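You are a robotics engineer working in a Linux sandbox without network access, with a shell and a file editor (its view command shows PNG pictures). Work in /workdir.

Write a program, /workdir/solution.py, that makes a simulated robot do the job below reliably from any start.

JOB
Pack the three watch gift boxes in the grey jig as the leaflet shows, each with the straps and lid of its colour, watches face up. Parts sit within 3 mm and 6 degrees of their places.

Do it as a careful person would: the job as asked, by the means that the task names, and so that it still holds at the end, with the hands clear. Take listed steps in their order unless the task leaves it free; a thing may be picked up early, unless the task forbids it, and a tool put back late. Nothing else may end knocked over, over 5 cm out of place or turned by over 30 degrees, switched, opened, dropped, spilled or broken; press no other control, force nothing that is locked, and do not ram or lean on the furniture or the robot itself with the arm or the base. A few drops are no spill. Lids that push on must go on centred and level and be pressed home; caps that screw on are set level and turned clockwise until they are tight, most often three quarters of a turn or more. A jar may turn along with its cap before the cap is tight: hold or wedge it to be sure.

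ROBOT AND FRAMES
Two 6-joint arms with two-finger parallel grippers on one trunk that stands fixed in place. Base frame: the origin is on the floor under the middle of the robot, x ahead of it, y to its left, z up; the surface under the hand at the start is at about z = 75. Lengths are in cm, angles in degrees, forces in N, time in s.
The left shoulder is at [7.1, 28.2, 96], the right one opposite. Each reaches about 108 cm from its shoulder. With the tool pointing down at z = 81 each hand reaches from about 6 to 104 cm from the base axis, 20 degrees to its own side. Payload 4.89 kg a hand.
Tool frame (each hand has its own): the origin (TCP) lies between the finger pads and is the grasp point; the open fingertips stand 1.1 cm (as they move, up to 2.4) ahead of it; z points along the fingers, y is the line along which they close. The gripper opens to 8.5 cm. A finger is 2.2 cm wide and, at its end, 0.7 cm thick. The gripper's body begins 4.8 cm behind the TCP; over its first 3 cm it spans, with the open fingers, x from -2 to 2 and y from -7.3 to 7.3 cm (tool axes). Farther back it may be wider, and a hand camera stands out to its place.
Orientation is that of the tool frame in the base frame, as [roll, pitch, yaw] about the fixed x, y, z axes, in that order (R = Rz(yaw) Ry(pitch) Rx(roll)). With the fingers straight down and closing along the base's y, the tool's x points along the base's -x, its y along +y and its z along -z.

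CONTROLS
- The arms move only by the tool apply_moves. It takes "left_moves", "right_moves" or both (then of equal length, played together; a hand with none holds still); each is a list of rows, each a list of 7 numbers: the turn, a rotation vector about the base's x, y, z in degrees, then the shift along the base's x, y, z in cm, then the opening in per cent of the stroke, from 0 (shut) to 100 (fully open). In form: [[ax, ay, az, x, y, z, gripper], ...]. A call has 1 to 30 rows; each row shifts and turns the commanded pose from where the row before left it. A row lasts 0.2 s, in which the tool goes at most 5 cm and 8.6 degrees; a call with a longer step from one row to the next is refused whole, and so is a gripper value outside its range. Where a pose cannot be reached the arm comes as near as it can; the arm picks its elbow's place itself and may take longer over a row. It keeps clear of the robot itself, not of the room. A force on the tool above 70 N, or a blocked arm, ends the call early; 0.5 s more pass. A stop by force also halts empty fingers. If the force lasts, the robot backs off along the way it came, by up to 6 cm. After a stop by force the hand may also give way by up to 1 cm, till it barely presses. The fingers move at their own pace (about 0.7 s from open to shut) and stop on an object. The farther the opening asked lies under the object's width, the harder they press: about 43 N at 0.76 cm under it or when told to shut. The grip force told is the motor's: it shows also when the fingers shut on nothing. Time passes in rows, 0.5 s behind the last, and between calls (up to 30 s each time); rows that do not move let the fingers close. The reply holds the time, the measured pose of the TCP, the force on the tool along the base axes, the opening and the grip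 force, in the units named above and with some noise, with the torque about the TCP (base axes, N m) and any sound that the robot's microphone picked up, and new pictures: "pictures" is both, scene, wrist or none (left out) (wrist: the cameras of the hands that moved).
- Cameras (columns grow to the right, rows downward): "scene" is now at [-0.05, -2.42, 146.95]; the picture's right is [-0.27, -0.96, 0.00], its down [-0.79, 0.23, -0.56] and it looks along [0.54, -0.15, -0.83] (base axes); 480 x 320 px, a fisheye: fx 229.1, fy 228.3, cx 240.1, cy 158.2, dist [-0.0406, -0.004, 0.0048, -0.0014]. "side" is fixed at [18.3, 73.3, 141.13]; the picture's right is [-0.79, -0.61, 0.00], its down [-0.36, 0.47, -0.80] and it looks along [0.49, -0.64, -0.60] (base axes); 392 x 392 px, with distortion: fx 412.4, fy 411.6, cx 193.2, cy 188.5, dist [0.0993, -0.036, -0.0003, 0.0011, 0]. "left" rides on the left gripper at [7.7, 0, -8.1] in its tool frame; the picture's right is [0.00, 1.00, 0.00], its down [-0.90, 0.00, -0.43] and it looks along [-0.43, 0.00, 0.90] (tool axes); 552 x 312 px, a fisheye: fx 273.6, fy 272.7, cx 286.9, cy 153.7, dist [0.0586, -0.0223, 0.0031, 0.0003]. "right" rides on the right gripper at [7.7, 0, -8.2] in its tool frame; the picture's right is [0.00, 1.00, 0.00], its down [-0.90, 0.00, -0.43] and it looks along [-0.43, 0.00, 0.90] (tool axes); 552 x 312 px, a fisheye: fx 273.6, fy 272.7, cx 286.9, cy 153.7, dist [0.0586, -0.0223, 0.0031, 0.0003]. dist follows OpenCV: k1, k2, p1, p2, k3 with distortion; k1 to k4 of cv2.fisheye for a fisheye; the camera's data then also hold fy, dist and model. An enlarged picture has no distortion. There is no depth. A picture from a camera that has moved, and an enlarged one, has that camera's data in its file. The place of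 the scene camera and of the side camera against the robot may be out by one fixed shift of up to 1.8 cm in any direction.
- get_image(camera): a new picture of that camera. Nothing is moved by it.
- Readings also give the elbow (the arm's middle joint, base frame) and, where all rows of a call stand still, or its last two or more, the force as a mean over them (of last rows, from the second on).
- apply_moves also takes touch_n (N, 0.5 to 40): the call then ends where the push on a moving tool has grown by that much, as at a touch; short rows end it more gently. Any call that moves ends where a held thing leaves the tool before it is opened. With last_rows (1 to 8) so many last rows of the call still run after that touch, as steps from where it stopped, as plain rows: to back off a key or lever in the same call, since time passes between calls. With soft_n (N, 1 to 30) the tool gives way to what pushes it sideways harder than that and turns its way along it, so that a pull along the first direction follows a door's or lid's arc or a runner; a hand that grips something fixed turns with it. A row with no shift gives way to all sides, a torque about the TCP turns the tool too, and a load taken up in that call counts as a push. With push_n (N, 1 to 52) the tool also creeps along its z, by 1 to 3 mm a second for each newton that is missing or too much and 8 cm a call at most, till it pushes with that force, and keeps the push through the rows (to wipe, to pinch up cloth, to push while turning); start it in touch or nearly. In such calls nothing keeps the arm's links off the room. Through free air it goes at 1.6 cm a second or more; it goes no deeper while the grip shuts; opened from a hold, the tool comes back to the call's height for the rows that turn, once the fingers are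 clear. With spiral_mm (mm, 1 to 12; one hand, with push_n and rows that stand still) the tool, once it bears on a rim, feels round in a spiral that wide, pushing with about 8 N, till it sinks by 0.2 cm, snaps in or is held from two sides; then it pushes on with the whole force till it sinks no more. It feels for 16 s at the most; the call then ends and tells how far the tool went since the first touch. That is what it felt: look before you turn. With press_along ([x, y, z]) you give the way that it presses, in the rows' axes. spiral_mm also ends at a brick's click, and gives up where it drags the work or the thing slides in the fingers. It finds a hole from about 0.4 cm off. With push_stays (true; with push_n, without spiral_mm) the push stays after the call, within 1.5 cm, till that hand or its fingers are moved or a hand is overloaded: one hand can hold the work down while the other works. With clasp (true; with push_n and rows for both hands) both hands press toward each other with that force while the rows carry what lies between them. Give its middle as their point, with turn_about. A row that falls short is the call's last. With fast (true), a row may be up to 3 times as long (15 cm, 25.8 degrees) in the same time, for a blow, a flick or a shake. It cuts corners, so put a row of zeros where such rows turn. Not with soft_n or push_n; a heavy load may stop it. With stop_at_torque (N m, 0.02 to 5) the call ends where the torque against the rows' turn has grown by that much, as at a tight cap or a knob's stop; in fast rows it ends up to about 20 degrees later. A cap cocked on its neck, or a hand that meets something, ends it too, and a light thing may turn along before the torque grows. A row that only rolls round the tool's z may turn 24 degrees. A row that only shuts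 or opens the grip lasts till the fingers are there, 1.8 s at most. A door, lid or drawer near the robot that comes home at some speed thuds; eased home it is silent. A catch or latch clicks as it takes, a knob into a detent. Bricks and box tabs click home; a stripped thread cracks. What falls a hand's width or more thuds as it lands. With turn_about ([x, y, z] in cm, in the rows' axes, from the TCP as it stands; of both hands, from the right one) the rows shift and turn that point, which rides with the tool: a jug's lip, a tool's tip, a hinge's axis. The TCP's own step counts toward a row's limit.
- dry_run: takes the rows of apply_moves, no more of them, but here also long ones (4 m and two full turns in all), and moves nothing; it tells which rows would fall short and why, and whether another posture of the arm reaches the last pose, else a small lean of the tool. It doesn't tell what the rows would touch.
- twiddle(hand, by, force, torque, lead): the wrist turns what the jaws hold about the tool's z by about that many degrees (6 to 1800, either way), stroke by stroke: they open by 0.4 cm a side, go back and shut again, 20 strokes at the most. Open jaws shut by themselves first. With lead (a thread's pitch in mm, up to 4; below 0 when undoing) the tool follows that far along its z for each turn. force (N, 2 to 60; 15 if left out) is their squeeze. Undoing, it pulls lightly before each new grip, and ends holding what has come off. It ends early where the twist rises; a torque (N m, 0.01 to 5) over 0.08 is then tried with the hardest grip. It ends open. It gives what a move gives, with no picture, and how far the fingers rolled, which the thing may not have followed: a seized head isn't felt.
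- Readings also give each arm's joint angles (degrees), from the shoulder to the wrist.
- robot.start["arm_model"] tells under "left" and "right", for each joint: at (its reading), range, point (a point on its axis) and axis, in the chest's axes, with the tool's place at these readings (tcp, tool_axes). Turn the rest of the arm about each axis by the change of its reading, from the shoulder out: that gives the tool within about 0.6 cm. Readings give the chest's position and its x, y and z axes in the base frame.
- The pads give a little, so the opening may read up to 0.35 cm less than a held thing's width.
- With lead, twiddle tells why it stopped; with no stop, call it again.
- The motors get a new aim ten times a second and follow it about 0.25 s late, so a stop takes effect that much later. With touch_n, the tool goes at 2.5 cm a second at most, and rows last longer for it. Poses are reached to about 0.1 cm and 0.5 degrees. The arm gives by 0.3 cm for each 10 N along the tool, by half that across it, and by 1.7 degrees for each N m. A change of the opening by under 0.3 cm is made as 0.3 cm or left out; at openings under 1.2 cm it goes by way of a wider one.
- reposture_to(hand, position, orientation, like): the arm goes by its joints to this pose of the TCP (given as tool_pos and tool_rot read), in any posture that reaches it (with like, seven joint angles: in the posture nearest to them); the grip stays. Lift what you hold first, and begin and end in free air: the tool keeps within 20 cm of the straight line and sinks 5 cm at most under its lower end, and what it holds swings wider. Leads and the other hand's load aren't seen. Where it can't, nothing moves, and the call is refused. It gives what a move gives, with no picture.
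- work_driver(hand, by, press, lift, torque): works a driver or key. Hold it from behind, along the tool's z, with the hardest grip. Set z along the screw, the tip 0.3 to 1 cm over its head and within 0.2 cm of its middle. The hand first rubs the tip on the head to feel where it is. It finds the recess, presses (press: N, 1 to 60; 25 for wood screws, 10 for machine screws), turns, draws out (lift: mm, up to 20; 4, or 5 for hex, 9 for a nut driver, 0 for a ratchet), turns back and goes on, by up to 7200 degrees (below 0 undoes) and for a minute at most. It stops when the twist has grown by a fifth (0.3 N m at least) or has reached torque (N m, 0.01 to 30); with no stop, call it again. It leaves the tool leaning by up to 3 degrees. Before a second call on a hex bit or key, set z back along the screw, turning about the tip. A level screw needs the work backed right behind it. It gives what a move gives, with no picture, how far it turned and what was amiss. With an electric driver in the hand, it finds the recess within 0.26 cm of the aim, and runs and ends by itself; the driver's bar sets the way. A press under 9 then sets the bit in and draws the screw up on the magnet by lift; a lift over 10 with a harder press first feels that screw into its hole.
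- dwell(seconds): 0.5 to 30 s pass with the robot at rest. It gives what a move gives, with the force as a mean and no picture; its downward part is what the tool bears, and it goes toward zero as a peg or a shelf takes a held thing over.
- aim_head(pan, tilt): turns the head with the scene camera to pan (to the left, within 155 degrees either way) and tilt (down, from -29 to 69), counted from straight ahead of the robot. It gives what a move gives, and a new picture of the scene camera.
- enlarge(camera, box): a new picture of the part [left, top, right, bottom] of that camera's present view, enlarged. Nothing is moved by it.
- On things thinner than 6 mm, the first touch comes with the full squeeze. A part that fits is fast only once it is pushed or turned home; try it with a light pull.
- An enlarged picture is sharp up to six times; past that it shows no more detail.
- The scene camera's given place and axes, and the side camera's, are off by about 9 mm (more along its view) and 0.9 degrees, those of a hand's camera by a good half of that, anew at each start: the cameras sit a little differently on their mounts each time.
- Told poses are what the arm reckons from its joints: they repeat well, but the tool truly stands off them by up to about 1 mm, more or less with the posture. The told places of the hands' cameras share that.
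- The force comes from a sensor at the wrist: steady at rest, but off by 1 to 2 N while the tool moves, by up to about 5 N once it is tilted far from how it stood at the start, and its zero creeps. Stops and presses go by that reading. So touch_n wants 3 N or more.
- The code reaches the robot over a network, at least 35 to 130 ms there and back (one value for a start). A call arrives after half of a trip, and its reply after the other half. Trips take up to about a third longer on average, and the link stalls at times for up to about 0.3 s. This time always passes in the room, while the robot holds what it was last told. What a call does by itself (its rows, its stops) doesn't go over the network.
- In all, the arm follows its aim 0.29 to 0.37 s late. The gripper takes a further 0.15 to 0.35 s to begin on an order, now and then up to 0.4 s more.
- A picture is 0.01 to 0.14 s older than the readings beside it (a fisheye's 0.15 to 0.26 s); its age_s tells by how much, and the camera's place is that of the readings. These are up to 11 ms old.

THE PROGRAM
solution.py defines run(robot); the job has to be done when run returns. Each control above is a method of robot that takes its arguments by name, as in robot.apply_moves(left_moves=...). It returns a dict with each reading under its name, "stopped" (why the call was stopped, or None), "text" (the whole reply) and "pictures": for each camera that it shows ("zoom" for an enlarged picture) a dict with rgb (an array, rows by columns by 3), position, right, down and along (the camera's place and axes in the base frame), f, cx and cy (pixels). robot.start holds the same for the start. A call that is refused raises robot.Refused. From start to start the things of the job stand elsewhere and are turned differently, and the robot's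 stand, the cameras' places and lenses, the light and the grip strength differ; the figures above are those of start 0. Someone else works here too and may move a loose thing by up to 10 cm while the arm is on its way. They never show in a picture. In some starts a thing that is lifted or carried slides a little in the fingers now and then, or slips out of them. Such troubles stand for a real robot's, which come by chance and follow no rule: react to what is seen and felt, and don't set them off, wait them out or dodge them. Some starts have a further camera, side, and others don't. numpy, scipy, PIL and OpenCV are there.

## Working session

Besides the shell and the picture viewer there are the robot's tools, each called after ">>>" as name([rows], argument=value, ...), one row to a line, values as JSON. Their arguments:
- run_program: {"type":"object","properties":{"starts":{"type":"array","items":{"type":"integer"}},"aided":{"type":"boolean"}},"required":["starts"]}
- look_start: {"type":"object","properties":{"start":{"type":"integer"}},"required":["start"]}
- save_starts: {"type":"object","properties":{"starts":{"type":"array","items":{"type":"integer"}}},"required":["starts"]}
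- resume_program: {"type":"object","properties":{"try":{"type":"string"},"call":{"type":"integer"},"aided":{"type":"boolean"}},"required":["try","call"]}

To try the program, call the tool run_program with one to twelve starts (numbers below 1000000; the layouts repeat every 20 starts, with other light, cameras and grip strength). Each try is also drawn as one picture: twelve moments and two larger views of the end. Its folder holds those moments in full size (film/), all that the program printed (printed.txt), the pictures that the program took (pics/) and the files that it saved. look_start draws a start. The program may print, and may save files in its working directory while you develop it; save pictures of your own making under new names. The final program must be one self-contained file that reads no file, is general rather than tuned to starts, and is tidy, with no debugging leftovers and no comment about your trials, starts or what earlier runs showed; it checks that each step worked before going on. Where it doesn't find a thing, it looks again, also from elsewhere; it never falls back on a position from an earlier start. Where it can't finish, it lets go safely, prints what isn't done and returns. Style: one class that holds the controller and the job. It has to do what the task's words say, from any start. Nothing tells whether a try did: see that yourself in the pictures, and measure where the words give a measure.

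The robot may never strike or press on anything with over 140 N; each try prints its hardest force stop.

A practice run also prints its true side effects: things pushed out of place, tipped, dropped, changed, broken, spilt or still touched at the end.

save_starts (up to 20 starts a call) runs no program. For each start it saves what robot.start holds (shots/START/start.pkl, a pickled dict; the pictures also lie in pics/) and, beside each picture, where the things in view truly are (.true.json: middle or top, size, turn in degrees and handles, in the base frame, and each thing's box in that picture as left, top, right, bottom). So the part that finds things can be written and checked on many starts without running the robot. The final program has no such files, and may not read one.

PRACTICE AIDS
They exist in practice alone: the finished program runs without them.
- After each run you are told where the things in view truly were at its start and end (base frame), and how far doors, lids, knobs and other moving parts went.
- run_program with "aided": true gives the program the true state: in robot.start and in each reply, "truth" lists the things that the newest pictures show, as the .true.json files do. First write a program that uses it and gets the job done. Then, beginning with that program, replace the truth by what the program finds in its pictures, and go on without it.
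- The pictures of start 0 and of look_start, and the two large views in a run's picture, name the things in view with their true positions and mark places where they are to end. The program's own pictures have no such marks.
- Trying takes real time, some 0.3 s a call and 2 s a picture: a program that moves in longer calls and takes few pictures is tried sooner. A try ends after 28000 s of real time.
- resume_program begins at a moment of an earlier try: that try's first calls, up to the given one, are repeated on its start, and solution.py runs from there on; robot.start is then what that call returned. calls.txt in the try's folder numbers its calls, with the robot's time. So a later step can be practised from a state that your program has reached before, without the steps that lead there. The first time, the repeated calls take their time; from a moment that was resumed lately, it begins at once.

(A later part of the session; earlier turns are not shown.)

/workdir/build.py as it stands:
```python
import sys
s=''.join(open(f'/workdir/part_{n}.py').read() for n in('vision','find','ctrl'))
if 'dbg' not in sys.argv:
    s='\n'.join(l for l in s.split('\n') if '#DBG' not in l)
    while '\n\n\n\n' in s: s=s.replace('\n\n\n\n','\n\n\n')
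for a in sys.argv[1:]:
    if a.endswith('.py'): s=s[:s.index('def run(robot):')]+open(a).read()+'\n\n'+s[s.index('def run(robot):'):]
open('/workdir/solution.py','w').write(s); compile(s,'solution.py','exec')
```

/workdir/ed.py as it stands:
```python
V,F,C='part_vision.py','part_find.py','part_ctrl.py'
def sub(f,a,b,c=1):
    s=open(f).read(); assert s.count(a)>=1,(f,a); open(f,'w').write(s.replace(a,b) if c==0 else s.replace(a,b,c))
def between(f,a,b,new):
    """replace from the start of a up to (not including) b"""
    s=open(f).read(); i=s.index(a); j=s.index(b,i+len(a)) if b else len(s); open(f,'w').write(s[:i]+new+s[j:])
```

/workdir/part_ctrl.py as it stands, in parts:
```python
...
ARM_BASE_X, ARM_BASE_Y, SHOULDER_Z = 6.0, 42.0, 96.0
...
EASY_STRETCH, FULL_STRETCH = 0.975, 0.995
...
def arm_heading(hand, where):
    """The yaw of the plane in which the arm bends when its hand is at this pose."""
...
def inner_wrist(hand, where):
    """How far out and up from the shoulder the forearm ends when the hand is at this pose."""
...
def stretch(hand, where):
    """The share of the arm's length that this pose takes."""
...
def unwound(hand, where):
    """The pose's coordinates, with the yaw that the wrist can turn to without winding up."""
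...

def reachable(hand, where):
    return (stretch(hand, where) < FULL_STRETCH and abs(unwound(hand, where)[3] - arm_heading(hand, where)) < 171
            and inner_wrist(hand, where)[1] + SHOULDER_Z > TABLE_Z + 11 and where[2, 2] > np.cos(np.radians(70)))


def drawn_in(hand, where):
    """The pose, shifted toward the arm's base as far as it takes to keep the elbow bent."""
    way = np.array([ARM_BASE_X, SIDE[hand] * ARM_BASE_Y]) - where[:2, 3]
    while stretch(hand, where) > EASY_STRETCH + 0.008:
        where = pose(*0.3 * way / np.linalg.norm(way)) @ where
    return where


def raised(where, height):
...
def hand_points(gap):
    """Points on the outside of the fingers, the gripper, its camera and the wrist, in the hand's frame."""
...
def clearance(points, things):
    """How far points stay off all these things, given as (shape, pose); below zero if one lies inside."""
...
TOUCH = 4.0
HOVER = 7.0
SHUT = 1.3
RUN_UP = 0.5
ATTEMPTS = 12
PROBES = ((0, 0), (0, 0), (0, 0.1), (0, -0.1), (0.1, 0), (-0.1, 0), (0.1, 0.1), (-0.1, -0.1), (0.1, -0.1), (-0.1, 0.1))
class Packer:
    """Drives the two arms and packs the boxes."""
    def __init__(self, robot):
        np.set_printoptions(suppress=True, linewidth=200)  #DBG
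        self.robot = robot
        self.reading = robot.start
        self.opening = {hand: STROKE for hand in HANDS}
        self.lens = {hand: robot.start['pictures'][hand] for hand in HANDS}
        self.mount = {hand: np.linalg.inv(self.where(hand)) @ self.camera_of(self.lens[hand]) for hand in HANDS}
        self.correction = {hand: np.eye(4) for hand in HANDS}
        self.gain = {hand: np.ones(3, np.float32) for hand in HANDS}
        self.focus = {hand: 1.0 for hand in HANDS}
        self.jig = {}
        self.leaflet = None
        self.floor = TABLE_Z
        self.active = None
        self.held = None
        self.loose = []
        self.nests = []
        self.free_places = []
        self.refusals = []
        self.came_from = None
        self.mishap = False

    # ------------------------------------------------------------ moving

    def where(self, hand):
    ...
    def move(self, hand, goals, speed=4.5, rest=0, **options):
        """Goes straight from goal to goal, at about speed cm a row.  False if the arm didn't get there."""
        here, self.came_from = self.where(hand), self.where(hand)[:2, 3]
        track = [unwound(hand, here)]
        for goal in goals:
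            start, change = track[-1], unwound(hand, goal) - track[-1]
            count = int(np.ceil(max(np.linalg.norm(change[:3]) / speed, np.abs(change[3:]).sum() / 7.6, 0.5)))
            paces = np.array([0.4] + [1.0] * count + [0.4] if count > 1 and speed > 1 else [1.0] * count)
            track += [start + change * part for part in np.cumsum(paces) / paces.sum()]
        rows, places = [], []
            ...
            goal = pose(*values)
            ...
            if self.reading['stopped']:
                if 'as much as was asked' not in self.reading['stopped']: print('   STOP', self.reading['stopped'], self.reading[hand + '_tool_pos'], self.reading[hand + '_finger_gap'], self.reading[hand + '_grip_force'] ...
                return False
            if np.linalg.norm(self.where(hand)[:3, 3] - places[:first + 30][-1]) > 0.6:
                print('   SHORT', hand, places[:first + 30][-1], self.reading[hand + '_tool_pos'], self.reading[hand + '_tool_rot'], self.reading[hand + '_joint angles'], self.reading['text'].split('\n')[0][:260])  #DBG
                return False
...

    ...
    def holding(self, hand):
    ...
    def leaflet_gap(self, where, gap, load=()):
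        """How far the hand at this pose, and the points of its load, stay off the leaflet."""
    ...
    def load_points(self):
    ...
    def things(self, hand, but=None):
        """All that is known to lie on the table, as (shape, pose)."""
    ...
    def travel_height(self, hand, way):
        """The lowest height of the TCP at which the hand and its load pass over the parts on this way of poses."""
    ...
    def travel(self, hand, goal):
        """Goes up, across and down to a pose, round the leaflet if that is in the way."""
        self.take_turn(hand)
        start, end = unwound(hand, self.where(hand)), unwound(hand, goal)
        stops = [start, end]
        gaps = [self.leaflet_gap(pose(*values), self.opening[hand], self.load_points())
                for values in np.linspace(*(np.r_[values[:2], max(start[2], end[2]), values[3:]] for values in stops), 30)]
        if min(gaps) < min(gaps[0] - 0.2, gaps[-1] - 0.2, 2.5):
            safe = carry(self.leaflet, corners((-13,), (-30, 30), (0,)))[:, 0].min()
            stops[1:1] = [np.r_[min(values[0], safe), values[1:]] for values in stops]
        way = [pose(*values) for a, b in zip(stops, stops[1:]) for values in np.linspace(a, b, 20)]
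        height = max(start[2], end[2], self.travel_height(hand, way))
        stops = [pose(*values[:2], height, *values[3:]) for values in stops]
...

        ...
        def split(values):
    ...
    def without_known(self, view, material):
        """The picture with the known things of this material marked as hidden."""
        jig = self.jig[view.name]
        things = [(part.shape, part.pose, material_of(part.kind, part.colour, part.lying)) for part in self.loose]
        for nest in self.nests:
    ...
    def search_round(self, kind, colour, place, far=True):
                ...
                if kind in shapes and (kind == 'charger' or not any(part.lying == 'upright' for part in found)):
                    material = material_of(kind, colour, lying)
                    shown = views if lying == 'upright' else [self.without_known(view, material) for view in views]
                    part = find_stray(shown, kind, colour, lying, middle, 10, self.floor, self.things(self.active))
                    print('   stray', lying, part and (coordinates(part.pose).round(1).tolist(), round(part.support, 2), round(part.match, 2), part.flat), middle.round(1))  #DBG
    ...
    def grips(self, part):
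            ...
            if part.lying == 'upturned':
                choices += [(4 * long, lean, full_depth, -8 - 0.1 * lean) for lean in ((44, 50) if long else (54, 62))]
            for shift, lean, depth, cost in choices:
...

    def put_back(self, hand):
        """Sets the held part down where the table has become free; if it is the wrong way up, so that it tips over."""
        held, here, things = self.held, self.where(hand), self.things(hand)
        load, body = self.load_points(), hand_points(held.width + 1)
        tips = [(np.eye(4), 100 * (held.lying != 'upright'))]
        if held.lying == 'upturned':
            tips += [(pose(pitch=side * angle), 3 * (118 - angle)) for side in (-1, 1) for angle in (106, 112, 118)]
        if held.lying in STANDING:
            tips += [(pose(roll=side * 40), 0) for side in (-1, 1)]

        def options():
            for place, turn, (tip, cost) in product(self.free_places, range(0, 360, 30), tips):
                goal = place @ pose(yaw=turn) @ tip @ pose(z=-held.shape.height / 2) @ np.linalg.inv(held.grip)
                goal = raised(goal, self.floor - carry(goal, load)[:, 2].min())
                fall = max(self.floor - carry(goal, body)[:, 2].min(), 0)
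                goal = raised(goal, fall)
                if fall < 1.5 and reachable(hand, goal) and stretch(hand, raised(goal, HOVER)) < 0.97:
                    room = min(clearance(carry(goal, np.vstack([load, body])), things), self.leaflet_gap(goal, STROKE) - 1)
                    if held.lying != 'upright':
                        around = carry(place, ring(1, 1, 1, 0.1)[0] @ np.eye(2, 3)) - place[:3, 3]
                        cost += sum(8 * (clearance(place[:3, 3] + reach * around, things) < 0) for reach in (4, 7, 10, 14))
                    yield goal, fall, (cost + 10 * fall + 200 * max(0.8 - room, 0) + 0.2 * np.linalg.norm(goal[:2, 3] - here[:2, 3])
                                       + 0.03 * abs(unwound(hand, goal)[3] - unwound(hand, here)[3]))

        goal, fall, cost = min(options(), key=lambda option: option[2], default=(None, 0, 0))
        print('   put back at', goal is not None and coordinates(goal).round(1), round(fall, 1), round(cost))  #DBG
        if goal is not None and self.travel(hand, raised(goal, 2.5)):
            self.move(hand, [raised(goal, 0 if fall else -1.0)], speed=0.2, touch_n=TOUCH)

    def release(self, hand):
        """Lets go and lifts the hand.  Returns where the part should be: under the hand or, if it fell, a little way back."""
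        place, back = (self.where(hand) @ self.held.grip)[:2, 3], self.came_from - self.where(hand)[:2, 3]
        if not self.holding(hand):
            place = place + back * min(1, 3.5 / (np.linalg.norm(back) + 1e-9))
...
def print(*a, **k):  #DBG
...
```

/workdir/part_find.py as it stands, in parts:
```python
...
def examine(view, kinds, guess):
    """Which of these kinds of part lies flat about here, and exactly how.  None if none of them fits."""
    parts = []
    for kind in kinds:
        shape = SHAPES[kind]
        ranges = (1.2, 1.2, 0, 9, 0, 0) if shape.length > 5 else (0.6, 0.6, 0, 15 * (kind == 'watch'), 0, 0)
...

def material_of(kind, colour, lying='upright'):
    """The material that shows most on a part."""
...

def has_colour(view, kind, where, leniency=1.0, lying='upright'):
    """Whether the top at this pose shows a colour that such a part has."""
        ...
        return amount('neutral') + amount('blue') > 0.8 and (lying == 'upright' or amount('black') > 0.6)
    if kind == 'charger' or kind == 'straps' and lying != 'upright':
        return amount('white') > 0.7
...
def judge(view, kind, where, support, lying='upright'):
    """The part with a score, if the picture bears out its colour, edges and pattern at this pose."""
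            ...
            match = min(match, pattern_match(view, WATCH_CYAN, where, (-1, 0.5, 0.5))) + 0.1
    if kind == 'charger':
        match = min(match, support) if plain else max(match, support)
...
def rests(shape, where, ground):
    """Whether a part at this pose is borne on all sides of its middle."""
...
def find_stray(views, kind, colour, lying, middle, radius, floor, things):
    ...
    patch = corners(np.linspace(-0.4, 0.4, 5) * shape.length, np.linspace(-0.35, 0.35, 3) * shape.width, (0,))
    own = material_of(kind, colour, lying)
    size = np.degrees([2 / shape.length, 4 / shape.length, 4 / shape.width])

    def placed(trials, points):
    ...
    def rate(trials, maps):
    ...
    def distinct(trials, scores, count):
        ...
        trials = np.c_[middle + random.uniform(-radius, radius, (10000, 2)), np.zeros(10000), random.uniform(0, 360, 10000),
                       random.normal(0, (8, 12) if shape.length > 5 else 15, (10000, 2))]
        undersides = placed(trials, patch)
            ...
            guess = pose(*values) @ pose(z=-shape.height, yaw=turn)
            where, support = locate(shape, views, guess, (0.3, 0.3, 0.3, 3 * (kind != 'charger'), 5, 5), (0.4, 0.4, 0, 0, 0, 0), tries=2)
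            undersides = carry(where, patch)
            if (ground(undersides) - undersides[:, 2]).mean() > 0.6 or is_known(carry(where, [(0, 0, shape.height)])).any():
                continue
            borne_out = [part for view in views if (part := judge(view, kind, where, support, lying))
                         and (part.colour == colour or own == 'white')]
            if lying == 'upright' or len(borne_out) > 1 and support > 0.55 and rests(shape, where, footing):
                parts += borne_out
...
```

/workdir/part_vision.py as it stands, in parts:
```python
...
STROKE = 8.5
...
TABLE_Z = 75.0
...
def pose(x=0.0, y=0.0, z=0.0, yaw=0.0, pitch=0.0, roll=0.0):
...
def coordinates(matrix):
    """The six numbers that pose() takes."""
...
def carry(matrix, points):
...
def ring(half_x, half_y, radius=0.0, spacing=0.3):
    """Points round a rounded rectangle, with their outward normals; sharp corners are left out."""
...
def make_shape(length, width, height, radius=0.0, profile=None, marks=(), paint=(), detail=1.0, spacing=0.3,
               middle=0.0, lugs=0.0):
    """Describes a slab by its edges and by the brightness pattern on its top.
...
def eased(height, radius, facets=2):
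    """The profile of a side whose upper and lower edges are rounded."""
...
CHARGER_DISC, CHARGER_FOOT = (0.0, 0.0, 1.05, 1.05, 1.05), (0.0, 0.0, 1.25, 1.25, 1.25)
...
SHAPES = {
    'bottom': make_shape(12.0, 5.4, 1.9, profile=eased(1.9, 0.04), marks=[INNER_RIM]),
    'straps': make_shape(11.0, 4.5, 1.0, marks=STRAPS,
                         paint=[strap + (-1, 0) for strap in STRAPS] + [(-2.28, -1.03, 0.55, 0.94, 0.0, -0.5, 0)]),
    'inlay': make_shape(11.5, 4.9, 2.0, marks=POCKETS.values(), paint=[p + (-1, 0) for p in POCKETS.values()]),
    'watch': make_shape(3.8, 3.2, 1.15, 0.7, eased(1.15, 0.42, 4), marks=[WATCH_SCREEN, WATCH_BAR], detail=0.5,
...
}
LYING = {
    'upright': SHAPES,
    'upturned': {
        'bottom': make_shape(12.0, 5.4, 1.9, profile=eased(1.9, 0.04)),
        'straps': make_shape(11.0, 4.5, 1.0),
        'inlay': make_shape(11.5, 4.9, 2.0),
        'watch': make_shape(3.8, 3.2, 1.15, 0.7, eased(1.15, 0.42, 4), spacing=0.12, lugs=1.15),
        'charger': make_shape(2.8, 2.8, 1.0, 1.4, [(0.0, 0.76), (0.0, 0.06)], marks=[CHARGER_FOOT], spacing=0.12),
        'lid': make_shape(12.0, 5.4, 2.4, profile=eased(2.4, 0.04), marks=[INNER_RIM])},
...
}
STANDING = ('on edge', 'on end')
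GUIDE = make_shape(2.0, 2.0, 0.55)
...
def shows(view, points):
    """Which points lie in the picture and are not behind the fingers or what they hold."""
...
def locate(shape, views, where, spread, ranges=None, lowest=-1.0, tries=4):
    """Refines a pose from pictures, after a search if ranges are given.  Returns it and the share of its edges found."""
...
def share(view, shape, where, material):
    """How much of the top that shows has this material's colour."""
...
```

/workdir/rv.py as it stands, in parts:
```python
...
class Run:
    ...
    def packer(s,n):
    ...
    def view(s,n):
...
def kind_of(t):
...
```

```bash
cd /workdir && mkdir -p old/v026 && cp part_*.py old/v026/ && cat rv.py t9.py sv.py; grep -n "v143" -B6 -A3 runs/023_start310/log.txt | cut -c1-200
```

```text
"""Loads the views of a debug run."""
import pickle,glob,sys,json,os
sys.path.insert(0,'/workdir')
import solution as S
from solution import *
from mont import mont
np.set_printoptions(suppress=True,linewidth=200,precision=2)
del print
class Run:
    gain=None
    def __init__(s,name):
        s.dir=glob.glob(f'/workdir/runs/{name}*')[0]; s.rec=[None]; s.fs={h:1 for h in HANDS}
        with open(s.dir+'/views.pkl','rb') as f:
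            while True:
                try: s.rec.append(pickle.load(f))
                except EOFError: break
        for q in s.rec[1:]:
            for p in q['loose']+[q['held']]:
                if p: p.lying=getattr(p,'lying','upright'); p.shape=LYING[p.lying][p.kind]
        s.pics=[None]+sorted(glob.glob(s.dir+'/pics/*_zoom.png'),key=lambda f:int(os.path.basename(f).split('_')[0]))
        s.start=int(s.dir.split('start')[-1].split('_')[0])
    def __len__(s): return min(len(s.rec),len(s.pics))
    def packer(s,n):
        r=s.rec[n]; last=s.rec[-1]; p=object.__new__(Packer)
        p.gain=s.gain or last.get('gain') or {h:np.ones(3,np.float32) for h in HANDS}; p.focus={h:s.fs[h]*last.get('focus',dict(left=1,right=1))[h] for h in HANDS}; p.correction=last['correction']; p.jig=last['jig']; p.leaflet=last['leaflet']; p.nests=r['nests']; p.held=r['held']; p.loose=r['loose']; p.active=r['view']['name']; p.refusals=[]; p.opening={h:r['view']['gap'] for h in HANDS}; vars(p).update(r.get('more',{}))
        p.floor=np.mean([j[2,3] for j in p.jig.values()]) if p.jig else 75.
        return p
    def view(s,n):
        rgb=cv2.imread(s.pics[n])[:,:,::-1].copy()
        v=SimpleNamespace(**s.rec[n]['view']); v.rgb=rgb; v.told_f=getattr(v,'told_f',v.f); v.smooth=cv2.GaussianBlur(rgb,(0,0),1.0); s.packer(n).register(v); return v
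def show(v,g=1): 
    im=(255*(v.rgb[:,:,::-1]/255)**g).astype(np.uint8).copy()
    c,_=cv2.findContours((v.clear<128).astype(np.uint8),0,1);cv2.drawContours(im,c,-1,(0,255,255),1);return im
def classes(v):
    col={'green':(0,90,0),'blue':(255,60,0),'pink':(180,100,255),'brown':(0,130,200),'white':(255,255,255),'black':(0,0,0)}
    Y,X=np.indices(v.rgb.shape[:2]); P=carry(v.camera,np.dstack([(X-v.centre[0])/v.f,(Y-v.centre[1])/v.f,X*0+1])*10); m=materials(v,P)
    return np.clip(sum(m[k][...,None]*np.array(c) for k,c in col.items()),0,255).astype(np.uint8)
def draw(im,v,shape,T,col=(0,0,255),k=1):
    s=carry(np.linalg.inv(T),v.camera[:3,3])-shape.points
    seen=((s*shape.above).sum(1)>0)!=((s*shape.below).sum(1)>0)
    for u in project(v,carry(T,shape.points[seen])):
        u=(u+.5)*k-.5
        if abs(u).max()<5000: cv2.circle(im,(int(round(u[0]*8)),int(round(u[1]*8))),8,col,-1,cv2.LINE_AA,3)
def tpose(t): return pose(*t['centre'][:2],t['centre'][2]-t['size'][2]/2,t['yaw']+90)
def rect(v,T,z,hx,hy,s=0.01,grid=.5):
    # top view in the part's frame: x up, y left
    X,Y=np.meshgrid(np.arange(hx,-hx,-s),np.arange(hy,-hy,-s),indexing='ij')
    im=sample(v.rgb,project(v,carry(T,np.stack([X,Y,X*0+z],-1))))[:,:,::-1]
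    im=(255*(im/255)**.6).astype(np.uint8).copy()
    if grid:
        for x in np.arange(-np.floor(hx),hx,grid):
            r=int(round((hx-x)/s)); im[min(r,len(im)-1),::5]=(0,0,255); cv2.putText(im,'%g'%x,(0,r),0,.4,(0,255,255))
        for y in np.arange(-np.floor(hy),hy,grid):
            k=int(round((hy-y)/s)); im[::5,min(k,im.shape[1]-1)]=(0,0,255); cv2.putText(im,'%g'%y,(k,10),0,.4,(0,255,255))
    return im
def recal(r,fs=0):
    last=r.rec[-1]
    for first in (13,19):
        views=[r.view(n) for n in range(first,first+6)]; hand=views[0].name; jig=last['jig'][hand]; c0=last['correction'][hand]
        scene=lambda p:[(SimpleNamespace(**{**vars(v),'camera':v.told@c0@pose(*p[:6]),'f':v.f*(1+p[9]/100)}),jig@pose(p[6],p[7],0,p[8])) for v in views]
        p,s=fit_edges(JIG,scene,np.zeros(10),np.r_[np.ones(9),fs],(0.08,0.05,0.04,0.03))
        r.fs[hand]=1+p[9]/100; last['correction'][hand]=c0@pose(*p[:6]); last['jig'][hand]=jig@pose(p[6],p[7],0,p[8])
    return r
def kind_of(t):
    return next((k for k,w in dict(bottom='bottom',straps='strap',inlay='inlay',watch='smartwatch',charger='charger',lid='lid').items() if w in t['name']),None)
def true_pose(r,n,t):
    """truth in the arm's frame"""
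    j=r.rec[-1]['jig'][r.rec[n]['view']['name']]
    d=j[:3,3]-np.r_[np.round(j[:2,3]/2.5)*2.5,75]
    k=kind_of(t); T=tpose(t); T[2,3]=t['foot_top_z'][0]
    return pose(*d)@T
"""t9.py RUN...: replays the stray searches of aided runs (first triple after each drop) and compares with the truth"""
from rv import *
import re,time
def one(job):
    name,ns,kind,colour,middle=job
    r=Run(name); p=r.packer(ns[0]); views=[r.view(n) for n in ns]; t0=time.time(); out=[]
    T=[t for n in ns for t in r.rec[n]['truth'] or [] if kind_of(t)==kind and (colour is None or colour in t['name'])]
    for lying,shapes in LYING.items():
        if kind in shapes:
            q=find_stray(views if lying=='upright' else [p.without_known(v,material_of(kind,colour,lying)) for v in views],kind,colour,lying,middle,10,p.floor,p.things(views[0].name))
            if q:
                c=carry(q.pose,(0,0,q.shape.height/2)); t=min(T,key=lambda t:np.linalg.norm(c-t['centre']),default=None)
                d=np.linalg.norm(c-t['centre']) if t else 99
                out.append('%s d%.1f tilt%s s%.2f/%.2f'%(lying,d,t and t['tilt'],q.support,q.score))
    return '%s v%d %s: %s'%(name[-3:],ns[0],kind,'; '.join(out))
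if __name__=='__main__':
    jobs=[]
    for d in sorted(glob.glob('runs/'+sys.argv[1]+'*')):
        fresh=False
        for l in open(d+'/log.txt'):
            m=re.search(r'(bottom|straps|inlay|watch|charger|lid) (\w+) ([\d.]+)$',l)
            if m: kind,colour=m[1],m[2] if m[1] in COLOURED else None
            if 'DROP' in l or 'left the tool' in l: fresh=True
            m=re.search(r'\[v(\d+)\] +\[v(\d+)\] +\[v(\d+)\] +stray upright.*\[ *([-\d.]+) +([-\d.]+) *\]$',l)
            if m and (fresh or m[1] in sys.argv[2:] or 'all' in sys.argv) and (kind in sys.argv or not set(sys.argv)&set(STEPS)): jobs.append((d[5:],[int(m[k]) for k in (1,2,3)],kind,colour,np.array([float(m[4]),float(m[5])]))); fresh=False
    from multiprocessing import Pool
    cv2.setNumThreads(1)
    with Pool(2) as P:
        for s in P.imap(one,jobs): print(s)
"""sv.py RUN n n n ...: montage of views with held/loose outlines"""
from rv import *
r=Run(sys.argv[1]); ims=[]; plain='-p' in sys.argv
for n in [int(a) for a in sys.argv[2:] if a[0]!='-']:
    v=r.view(n); p=r.packer(n); im=show(v,.75)
    if not plain:
        if p.held: draw(im,v,p.held.shape,v.hand@pose(*getattr(p.held,'bias',(0,0,0)))@p.held.grip)
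        for q in p.loose: draw(im,v,q.shape,q.pose,(255,255,0))
    cv2.putText(im,str(n),(8,24),0,.8,(0,0,255),2); ims.append(im)
w=min(len(ims),4 if len(ims) in(4,7,8) or len(ims)>9 else 3)
while len(ims)%w: ims.append(ims[0]*0)
M=np.vstack([np.hstack(ims[i:i+w]) for i in range(0,len(ims),w)])
s=min(1,1500/M.shape[1]); cv2.imwrite('v.png',cv2.resize(M,None,fx=s,fy=s,interpolation=cv2.INTER_AREA))
206-watch black 723.8
207-   [v140]   seen left [46.05 -3.65 74.95 15.06] 0.67 0.94 grasp [-0. -0.  0.] 4.3 -0.3
208-   [v141]   grip 3.29 19.1 [1.0, 0.8, 1.2] bias 0.06
209-   [v142]   first [ 0.02 -0.    0.04  0.28 -0.46 -0.  ] 0.71 or [ 0.03 -0.    0.04  0.25 -0.64 -0.02] 0.71 18.1
210-   route [[-10.0, 9.0]]
211-   DROP stray ('watch', 'black') [53.6 14.5 82.8]
212:   [v143]   [v144]   [v145]   stray upright None [55.2 14.5]
213-   stray upturned ([50.8, 15.5, 76.6, 90.1, 1.7, -43.2], 0.79, 0.7, False) [55.2 14.5]
214-watch black 754.0
215-   [v146]   part not there
```

```bash
cd /workdir && export OMP_NUM_THREADS=1 && python3 sv.py 023_start310 143 144 145
```

```text
(no output)
```

View /workdir/v.png

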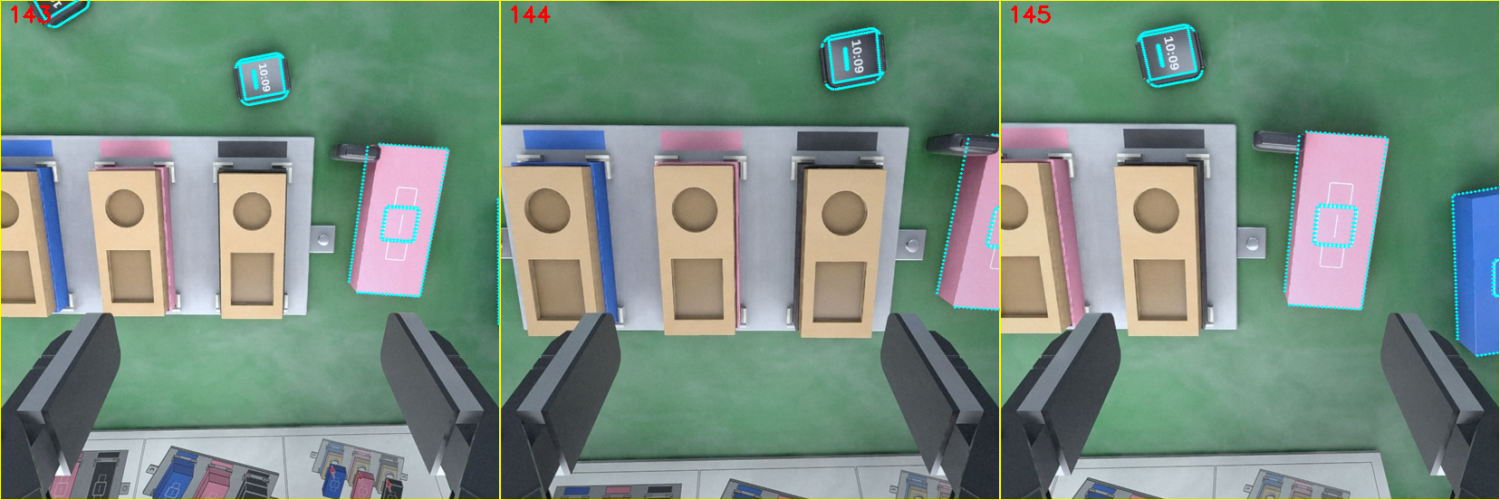

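```bash
cd /workdir && export OMP_NUM_THREADS=1 && python3 build.py dbg && cat > t10.py <<'E'
from rv import *
import inspect as I, time
r=Run('023_start310'); ns=[143,144,145]; p=r.packer(143); views=[r.view(n) for n in ns]
T=[t for n in ns for t in r.rec[n]['truth'] or [] if kind_of(t)=='watch' and t['tilt']>30]
print(T[0])
src=I.getsource(S.find_stray).replace("    parts = []\n","    parts = []\n    tt=distinct(trials, rate(trials, maps), 8); print(np.c_[tt,rate(tt,maps)])\n").replace("            undersides = carry(where, patch)\n","            undersides = carry(where, patch); print(coordinates(where),support,rests(shape,where,footing),[(share(v,shape,where,'green'),share(v,shape,where,'black'),shows(v, carry(where, shape.face[::5, ::5])).mean()) for v in views])\n")
g=dict(vars(S)); g['print']=print; exec(src,g)
for lying in ('on edge','on end'):
    t0=time.time()
    q=g['find_stray']([p.without_known(v,'black') for v in views],'watch',None,lying,np.array([55.2,14.5]),10,p.floor,p.things('left'))
    print(lying,q and (coordinates(q.pose),q.support),time.time()-t0)
E
python3 t10.py 2>&1 | cut -c1-260
```

```text
{'name': 'finished smartwatch', 'centre': [50.3, 22.3, 77.1], 'size': [3.3, 4.2, 1.1], 'yaw': 86.0, 'tilt': 90, 'foot_top_z': [75.0, 79.2]}
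[[ 62.58  13.99  78.76  89.58   2.49 -47.83   0.73]
 [ 50.37  22.52  78.41  85.23  27.43   7.84   0.71]
 [ 62.99  14.05  77.94 270.06  -1.93  44.71   0.7 ]
 [ 62.08   5.58  79.4   88.16   4.01 -47.     0.7 ]
 [ 63.1   14.88  77.75  94.06  -7.98 -44.42   0.7 ]
 [ 59.49   6.9   79.25  -0.13   1.    30.08   0.66]
 [ 62.43   5.02  78.73 264.13 -10.01  46.97   0.66]
 [ 50.32  22.35  77.82 266.02  -3.83 -23.64   0.65]]
[ 64.74  14.45  77.1   88.74   2.62 -47.44] 0.40960337599331265 False [(0.0, 0.0, np.float64(1.0)), (0.0, 0.0, np.float64(1.0)), (0.0, 0.0, np.float64(1.0))]
[49.91 21.   75.24 88.62 32.81  8.04] 0.5527582198791817 True [(0.0, 0.578227698802948, np.float64(1.0)), (0.0, 0.7168053984642029, np.float64(1.0)), (0.0, 0.5997005701065063, np.float64(1.0))]
[ 64.57  14.2   76.65 -92.96  -6.46  40.11] 0.4318487955930312 False [(0.0, 0.0, np.float64(1.0)), (0.0, 0.0, np.float64(1.0)), (0.0, 0.0, np.float64(1.0))]
[ 64.61   4.8   77.31  87.94   5.26 -50.41] 0.46497938383776166 False [(0.0, 0.0, np.float64(0.7857142857142857)), (0.0, 0.0, np.float64(1.0)), (0.0, 0.0, np.float64(0.7857142857142857))]
[ 64.58  14.88  76.57  93.61  -7.53 -39.62] 0.4418773157870454 False [(0.0, 0.0, np.float64(1.0)), (0.0, 0.0, np.float64(1.0)), (0.0, 0.0, np.float64(1.0))]
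[59.35  8.69 76.36  0.57  0.1  32.27] 0.42797025328711824 False [(0.0, 0.0, np.float64(1.0)), (0.0, 0.0, np.float64(1.0)), (0.0, 0.0, np.float64(1.0))]
[ 64.58   4.55  76.64 -93.88  -9.03  43.74] 0.4605165606875133 False [(0.0, 0.0, np.float64(0.8809523809523809)), (0.0, 0.0, np.float64(1.0)), (0.0, 0.0, np.float64(0.8809523809523809))]
[ 49.32  22.3   74.75 -92.98  -2.88 -21.14] 0.41546455448463654 True [(0.01812814362347126, 0.5610008835792542, np.float64(1.0)), (0.03639335185289383, 0.7101636528968811, np.float64(1.0)), (0.01883724145591259, 0.5860477685928345, np.float64(1.0))]
on edge None 4.980436325073242
[[ 50.41  22.18  78.68 264.04  12.61 -30.44   0.79]
 [ 50.39  22.27  79.34  85.99  12.41  10.06   0.77]
 [ 50.46  22.28  79.02 264.49  -5.77 -31.55   0.75]
 [ 62.65  15.34  78.63  92.45  -8.4  -47.28   0.68]
 [ 62.58  13.6   78.82 274.     7.54  43.86   0.67]
 [ 62.27   5.14  79.03  85.84   7.12 -46.71   0.67]
 [ 62.25  14.1   79.45 264.08 -12.17  44.99   0.63]
 [ 59.78   6.92  79.28 181.12   3.5  -29.32   0.62]]
[ 48.55  23.02  75.58 -95.85  11.62 -29.41] 0.42645228229811766 False [(0.0, 0.7141439914703369, np.float64(1.0)), (0.0, 0.8667666912078857, np.float64(0.9393939393939394)), (0.0, 0.6917659044265747, np.float64(1.0))]
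[49.48 21.91 75.37 85.24  8.26 10.84] 0.457978832118187 True [(0.0, 0.8209432363510132, np.float64(1.0)), (0.0, 0.9404641389846802, np.float64(0.9696969696969697)), (0.0, 0.8194501399993896, np.float64(1.0))]
[ 48.37  22.21  75.84 -94.93  -5.1  -31.87] 0.45236121672116836 False [(0.0, 0.6308035850524902, np.float64(1.0)), (0.0, 0.8323476910591125, np.float64(0.8787878787878788)), (0.0, 0.6614395380020142, np.float64(1.0))]
[ 65.11  15.59  76.47  96.26 -13.09 -45.23] 0.39605561370427106 False [(0.0, 0.0, np.float64(1.0)), (0.0, 0.0, np.float64(1.0)), (0.0, 0.0, np.float64(1.0))]
[ 65.07  14.13  76.37 -86.49   7.3   43.3 ] 0.39949322733240955 False [(0.0, 0.0, np.float64(1.0)), (0.0, 0.0, np.float64(1.0)), (0.0, 0.0, np.float64(1.0))]
[ 64.93   4.65  76.65  86.61   7.98 -46.09] 0.4705264980914885 False [(0.0, 0.0, np.float64(0.9090909090909091)), (0.0, 0.0, np.float64(1.0)), (0.0, 0.0, np.float64(0.8787878787878788))]
[ 65.04  13.68  76.52 -94.84 -10.53  44.25] 0.39292940410978905 False [(0.0, 0.0, np.float64(1.0)), (0.0, 0.0, np.float64(1.0)), (0.0, 0.0, np.float64(1.0))]
[  60.38    8.83   75.73 -179.53    0.09  -28.57] 0.39344655906240705 False [(0.0, 0.0, np.float64(1.0)), (0.0, 0.0, np.float64(1.0)), (0.0, 0.0, np.float64(1.0))]
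on end None 4.984859228134155
```

```bash
cd /workdir && export OMP_NUM_THREADS=1 && python3 - <<'E'
from rv import *
ims=[]
d='runs/020_start208'
pics=[None]+sorted(glob.glob(d+'/pics/*_zoom.png'),key=lambda f:int(os.path.basename(f).split('_')[0]))
for n in (139,140,141):
    ims.append(cv2.imread(pics[n]))
cv2.imwrite('v.png',cv2.resize(np.hstack(ims),None,fx=.9,fy=.9,interpolation=cv2.INTER_AREA))
E
grep -n "STOP" -A8 runs/020_start211/log.txt | cut -c1-150 | tail -30
```

```text
50:   STOP stopped in row 19 (right hand): the held thing left the tool; the commanded pose is now the measured one [74.31, 7.34, 81.92] 3.94 0.1 287.
51-   [v54]   [v55]   [v56]   stray ([72.6, 0.9, 76.8, -2.7, 1.0, 23.7], 0.9, 0.92, False) [74.3  7.3]
52-straps black 302.0
53-   [v57]   seen left [72.64  0.91 76.77 -2.76  0.84 23.55] 0.9 0.92 grasp (0, 0, 0) 5.6 17.5
54-   [v58]   refused [-0.07  0.1   1.4  -0.14  0.22 -0.25]
55-   [v59]   seen left [72.5   0.9  76.68 -1.77  0.33 24.04] 0.9 0.92 grasp (0, 1, 0) 5.6 18.4
56-   [v60]   refused [ 0.05 -0.05  1.27  0.02 -0.14 -0.04]
57-   [v61]   seen left [72.46  0.8  76.63 -0.17 -0.37 24.28] 0.9 0.92 grasp (0, -1, 0) 5.6 18.1
58-   [v62]   refused [-0.08 -0.06  0.93 -0.28  0.06 -0.18]
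```

View /workdir/v.png

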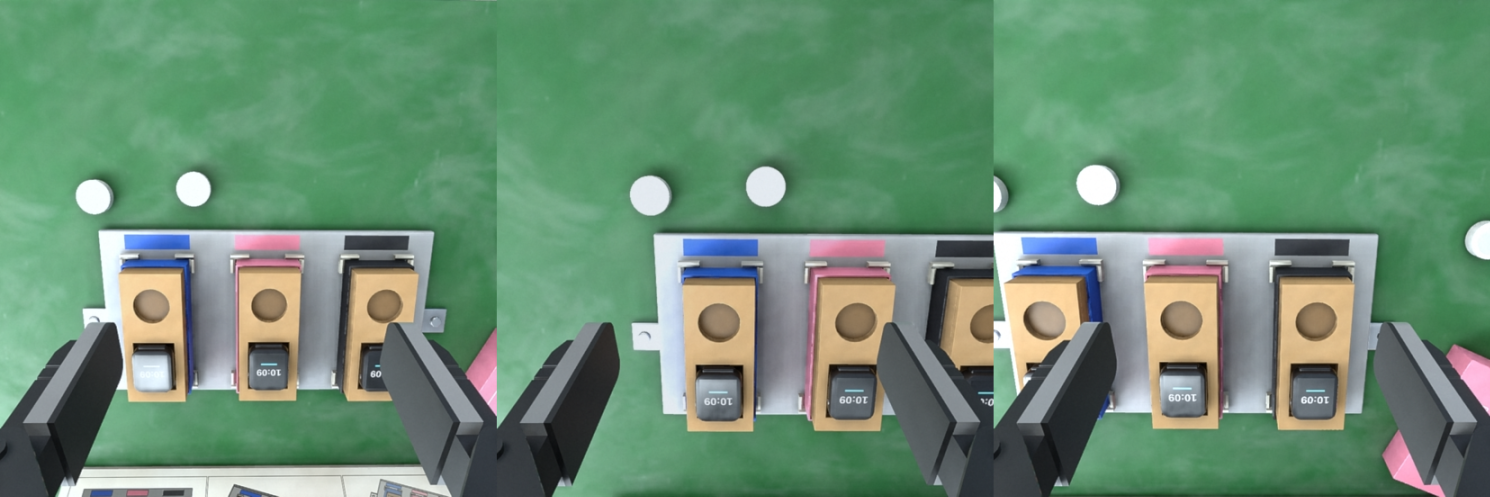

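```bash
cd /workdir && export OMP_NUM_THREADS=1 && python3 - <<'E'
from ed import *
between(V,"LYING = {","STANDING =",'''LYING = {
    'upright': SHAPES,
    'upturned': {'watch': make_shape(3.8, 3.2, 1.15, 0.7, eased(1.15, 0.42, 4), spacing=0.12, lugs=1.15),
                 'charger': make_shape(2.8, 2.8, 1.0, 1.4, [(0.0, 0.76), (0.0, 0.06)], marks=[CHARGER_FOOT], spacing=0.12)},
    'on edge': {'watch': make_shape(3.8, 1.15, 3.2, 0.42, eased(3.2, 0.42, 4), spacing=0.12)},
    'on end': {'watch': make_shape(3.2, 1.15, 3.9, 0.42, eased(3.9, 0.42, 4), spacing=0.12)},
}
''')
between(F,"def material_of","def has_colour",'''def material_of(kind, colour):
    """The material that shows most on a part."""
    return {'inlay': 'brown', 'watch': 'black', 'charger': 'white'}.get(kind, colour)


''')
sub(F,"if kind == 'charger' or kind == 'straps' and lying != 'upright':","if kind == 'charger':")
sub(F,"own = material_of(kind, colour, lying)","own = material_of(kind, colour)")
sub(F,"""    size = np.degrees([2 / shape.length, 4 / shape.length, 4 / shape.width])
""","""    tilting = lying not in STANDING
    size = np.degrees([2 / shape.length, 4 * tilting / shape.length, 4 * tilting / shape.width])
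""")
sub(F,"random.normal(0, (8, 12) if shape.length > 5 else 15, (10000, 2))]","random.normal(0, (8, 12) if shape.length > 5 else 15 * tilting, (10000, 2))]")
sub(F,"""            where, support = locate(shape, views, guess, (0.3, 0.3, 0.3, 3 * (kind != 'charger'), 5, 5), (0.4, 0.4, 0, 0, 0, 0), tries=2)
""","""            spread = (0.3, 0.3, 0.3, 3 * (kind != 'charger'), 5 * tilting, 5 * tilting)
            where, support = locate(shape, views, guess, spread, (0.4, 0.4, 0, 0, 0, 0), tries=2)
""")
sub(F,"""            borne_out = [part for view in views if (part := judge(view, kind, where, support, lying))
                         and (part.colour == colour or own == 'white')]
""","""            borne_out = [part for view in views if (part := judge(view, kind, where, support, lying)) and part.colour == colour]
""")
sub(C,"material_of(part.kind, part.colour, part.lying)","material_of(part.kind, part.colour)")
sub(C,"""                    material = material_of(kind, colour, lying)
                    shown = views if lying == 'upright' else [self.without_known(view, material) for view in views]
""","""                    shown = views if lying == 'upright' else [self.without_known(view, material_of(kind, colour)) for view in views]
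""")
E
python3 build.py dbg; sed -i 's/material_of(kind,colour,lying)/material_of(kind,colour)/' t9.py; sed -i "s/p.shape=LYING\[p.lying\]\[p.kind\]/p.shape=LYING[p.lying].get(p.kind,SHAPES[p.kind])/" rv.py; python3 t10.py 2>&1 | cut -c1-200 | grep -v "0.0, 0.0, np"
```

```text
{'name': 'finished smartwatch', 'centre': [50.3, 22.3, 77.1], 'size': [3.3, 4.2, 1.1], 'yaw': 86.0, 'tilt': 90, 'foot_top_z': [75.0, 79.2]}
[[ 50.27  21.97  78.84 266.04   0.     0.     0.67]
 [ 50.16  22.34  77.74 267.48   0.     0.     0.61]
 [ 50.15  22.32  77.74  86.83   0.     0.     0.6 ]
 [ 50.08   6.48  78.39  90.01   0.     0.     0.48]
 [ 61.6   14.88  81.48 269.84   0.     0.     0.47]
 [ 52.34  14.82  81.48 270.78   0.     0.     0.47]
 [ 52.34  14.84  81.53  90.78   0.     0.     0.47]
 [ 50.08   6.47  78.34 270.18   0.     0.     0.47]]
[ 50.28  21.99  75.98 -94.12   0.     0.  ] 0.6260416234205828 False [(0.01083771325647831, 0.7682173252105713, np.float64(1.0)), (0.0, 0.9251372218132019, np.float64(0.8571428571428571)), (0.09174311
[ 50.27  22.17  75.66 -94.19   0.     0.  ] 0.6146041477558104 False [(0.0, 0.7634013891220093, np.float64(1.0)), (0.0, 0.9291599988937378, np.float64(0.8809523809523809)), (0.0458715595304966, 0.7426
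[50.27 22.17 75.67 85.79  0.    0.  ] 0.6152947449361096 False [(0.01501909177750349, 0.71551513671875, np.float64(1.0)), (0.0, 0.8835689425468445, np.float64(0.9047619047619048)), (0.0825688093900680
on edge None 4.7167158126831055
[[ 50.31  22.19  79.34  85.7    0.     0.     0.75]
 [ 50.31  22.19  79.32 265.68   0.     0.     0.74]
 [ 50.29  22.24  78.87  85.64   0.     0.     0.72]
 [ 52.3   15.    82.71  90.01   0.     0.     0.46]
 [ 52.3   15.02  82.66 270.2    0.     0.     0.46]
 [ 50.11   6.89  79.03  90.01   0.     0.     0.44]
 [ 50.11   6.88  79.03 269.88   0.     0.     0.44]
 [ 58.32   8.17  82.53 360.24   0.     0.     0.44]]
[50.26 22.29 74.95 85.73  0.    0.  ] 0.7251388575005837 True [(0.0, 0.7606332302093506, np.float64(1.0)), (0.0, 0.8945774435997009, np.float64(1.0)), (0.0, 0.736672580242157, np.float64(1.0))]
[ 50.26  22.29  74.92 -94.24   0.     0.  ] 0.7294100009624002 True [(0.0, 0.8002235293388367, np.float64(1.0)), (0.0, 0.9406377673149109, np.float64(0.9090909090909091)), (0.0, 0.8177171945571899, np
[50.26 22.32 74.84 85.8   0.    0.  ] 0.7148168432770324 True [(0.0, 0.7624999284744263, np.float64(1.0)), (0.0, 0.8964288234710693, np.float64(1.0)), (0.0, 0.7355268001556396, np.float64(1.0))]
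on end (array([ 50.26,  22.29,  74.92, -94.24,   0.  ,   0.  ]), 0.7294100009624002) 4.615933656692505
```

```bash
cd /workdir && export OMP_NUM_THREADS=1 && python3 - <<'E'
from ed import *
between(C,"def reachable(","def drawn_in",'''def reachable(hand, where):
    """Whether the arm gets to this pose with its joints well within their ranges and its forearm off the table."""
    heading = arm_heading(hand, where)
    outward, sideways, upward = where[:3, 2] @ pose(yaw=heading)[:3, :3]
    return (-0.55 * outward < stretch(hand, where) < FULL_STRETCH and abs(unwound(hand, where)[3] - heading) < 171
            and abs(sideways) < 0.6 and upward > 0.45 and inner_wrist(hand, where)[1] + SHOULDER_Z > TABLE_Z + 11)


''')
sub(C,'''        """Goes straight from goal to goal, at about speed cm a row.  False if the arm didn't get there."""
''','''        """Goes straight from goal to goal, at about speed cm a row.  False if the arm didn't get there.

        Once the arm has run into something, every move is made slowly and ends at a touch.
        """
        if self.wary:
            options.setdefault('touch_n', 20)
''')
sub(C,'''self.reading['t'])  #DBG
                return False
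            if np.linalg.norm(self.where''','''self.reading['t'])  #DBG
                self.wary |= 'touch_n' not in options and (self.held is None or self.holding(hand))
                return False
            if np.linalg.norm(self.where''')
sub(C,"        self.mishap = False\n\n    # ---","        self.mishap = False\n        self.wary = False\n\n    # ---")
sub(C,'''        """Goes up, across and down to a pose, round the leaflet if that is in the way."""
''','''        """Goes up, across and down to a pose: round the leaflet if that is in the way, and not steeply tilted."""
''')
sub(C,'''        stops = [start, end]
        gaps = [self.leaflet_gap(pose(*values), self.opening[hand], self.load_points())
                for values in np.linspace(*(np.r_[values[:2], max(start[2], end[2]), values[3:]] for values in stops), 30)]
''','''        stops = [start, end]
        if np.hypot(*np.array(stops)[:, 4:].T).max() > STEEP and np.abs(end - start)[:4].max() > 15:
            stops = [np.r_[values[:4], 0, 0] for values in stops]
        gaps = [self.leaflet_gap(pose(*values), self.opening[hand], self.load_points())
                for values in np.linspace(*(np.r_[values[:2], max(start[2], end[2]), values[3:]] for values in stops), 30)]
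''')
sub(C,'''        way = [pose(*values) for a, b in zip(stops, stops[1:]) for values in np.linspace(a, b, 20)]
''','''        stops = [start, *stops, end]
        way = [pose(*values) for a, b in zip(stops, stops[1:]) for values in np.linspace(a, b, 20 if np.any(a - b) else 0)]
''')
sub(C,"self.travel_height(hand, way))","self.travel_height(hand, way + [goal]))")
sub(C,"SHUT = 1.3\n","SHUT = 1.3\nSTEEP = 32\n")
sub(C,"choices += [(4 * long, lean, full_depth, -8 - 0.1 * lean) for lean in ((44, 50) if long else (54, 62))]","choices += [(0, lean, full_depth, -8 - 0.1 * lean) for lean in (56, 62)]")
between(C,"    def put_back(","    def release(",'''    def put_back(self, hand):
        """Sets the held part down where the table has become free; if it is the wrong way up, so that it tips over."""
        held, here, things = self.held, self.where(hand), self.things(hand)
        load, body = self.load_points(), hand_points(held.width + 1)
        tips = [(np.eye(4), 100 * (held.lying != 'upright'))]
        if held.lying == 'upturned':
            tips += [(pose(pitch=side * angle), 3 * (112 - angle)) for side in (-1, 1) for angle in (104, 108, 112)]
        if held.lying in STANDING:
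            tips += [(pose(roll=side * 30), 0) for side in (-1, 1)]

        def options():
            for place, turn, (tip, cost) in product(self.free_places, range(0, 360, 30), tips):
                goal = place @ pose(yaw=turn) @ tip @ pose(z=-held.shape.height / 2) @ np.linalg.inv(held.grip)
                goal = raised(goal, self.floor - carry(goal, load)[:, 2].min())
                fall = max(self.floor - carry(goal, body)[:, 2].min(), 0)
                goal = raised(goal, fall)
                if fall < 1.6 and reachable(hand, goal) and stretch(hand, raised(goal, HOVER)) < 0.97:
                    room = min(clearance(carry(goal, np.vstack([load, body])), things), self.leaflet_gap(goal, STROKE) - 1)
                    if held.lying != 'upright':
                        around = ring(1, 1, 1, 0.1)[0] @ np.eye(2, 3)
                        cost += sum(8 * (clearance(place[:3, 3] + reach * around, things) < 0) for reach in (4, 7, 10, 14))
                        cost += 60 * abs(stretch(hand, place) - 0.5)
                    yield goal, fall, (cost + 10 * fall + 200 * max(0.8 - room, 0) + 0.2 * np.linalg.norm(goal[:2, 3] - here[:2, 3])
                                       + 0.03 * abs(unwound(hand, goal)[3] - unwound(hand, here)[3]))

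        goal, fall, cost = min(options(), key=lambda option: option[2], default=(here, 0, 0))
        print('   put back at', coordinates(goal).round(1), round(fall, 1), round(cost))  #DBG
        self.travel(hand, raised(goal, 2.5))
        if self.holding(hand):
            height = carry(self.where(hand), np.vstack([load, body]))[:, 2].min() - self.floor
            self.move(hand, [raised(self.where(hand), -height - 1.0 * (not fall))], speed=0.2, touch_n=TOUCH)

''')
E
grep -n "def travel(" -A26 part_ctrl.py; cat > flips.py <<'E'
# practice harness: turns the small parts over (or stands them up) before they are packed
_find, _put_back = Packer.find, Packer.put_back
FLIPPED = Counter()
def find(self, kind, colour):
    part = _find(self, kind, colour)
    done = sum(kind in nest.packed for nest in self.nests)
    if part and not FLIPPED[kind, done] and kind in ('watch', 'charger'):
        FLIPPED[kind, done] += 1
        part.lying = 'upturned'
        print('   DROP flip')
    return part
Packer.find = find
_move = Packer.move
def move(self, hand, goals, *a, **k):
    ok = _move(self, hand, goals, *a, **k)
    if self.where(hand)[2, 2] < 0.82: print('   steep', coordinates(self.where(hand)).round(), self.reading[hand + '_joint angles'], 'LEANT' * ('leant' in self.reading['text']))
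    return ok
Packer.move = move
E
```

```text
235:    def travel(self, hand, goal):
236-        """Goes up, across and down to a pose: round the leaflet if that is in the way, and not steeply tilted."""
237-        self.take_turn(hand)
238-        start, end = unwound(hand, self.where(hand)), unwound(hand, goal)
239-        stops = [start, end]
240-        if np.hypot(*np.array(stops)[:, 4:].T).max() > STEEP and np.abs(end - start)[:4].max() > 15:
241-            stops = [np.r_[values[:4], 0, 0] for values in stops]
242-        gaps = [self.leaflet_gap(pose(*values), self.opening[hand], self.load_points())
243-                for values in np.linspace(*(np.r_[values[:2], max(start[2], end[2]), values[3:]] for values in stops), 30)]
244-        if min(gaps) < min(gaps[0] - 0.2, gaps[-1] - 0.2, 2.5):
245-            safe = carry(self.leaflet, corners((-13,), (-30, 30), (0,)))[:, 0].min()
246-            stops[1:1] = [np.r_[min(values[0], safe), values[1:]] for values in stops]
247-        stops = [start, *stops, end]
248-        way = [pose(*values) for a, b in zip(stops, stops[1:]) for values in np.linspace(a, b, 20 if np.any(a - b) else 0)]
249-        height = max(start[2], end[2], self.travel_height(hand, way + [goal]))
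250-        stops = [pose(*values[:2], height, *values[3:]) for values in stops]
251-        stops = [unwound(hand, drawn_in(hand, stop) if stretch(hand, stop) > FULL_STRETCH else stop) for stop in stops] + [end]
252-        stops = [b for a, b in zip([start] + stops, stops) if np.abs(b - a).max() > 0.05] or [end]
253-        return self.move(hand, [pose(*values) for values in stops], speed=3.5 if self.held else 4.7, rest=2)
254-
255-    def hovering(self, hand, where):
256-        """The pose, raised or lowered to where the hand and its load are just clear of the parts."""
257-        return drawn_in(hand, raised(where, self.travel_height(hand, [where]) + 0.1 - where[2, 3]))
258-
259-    def take_turn(self, hand):
260-        """Gets the other arm out of the way before this one works."""
261-        if self.active not in (None, hand):
```

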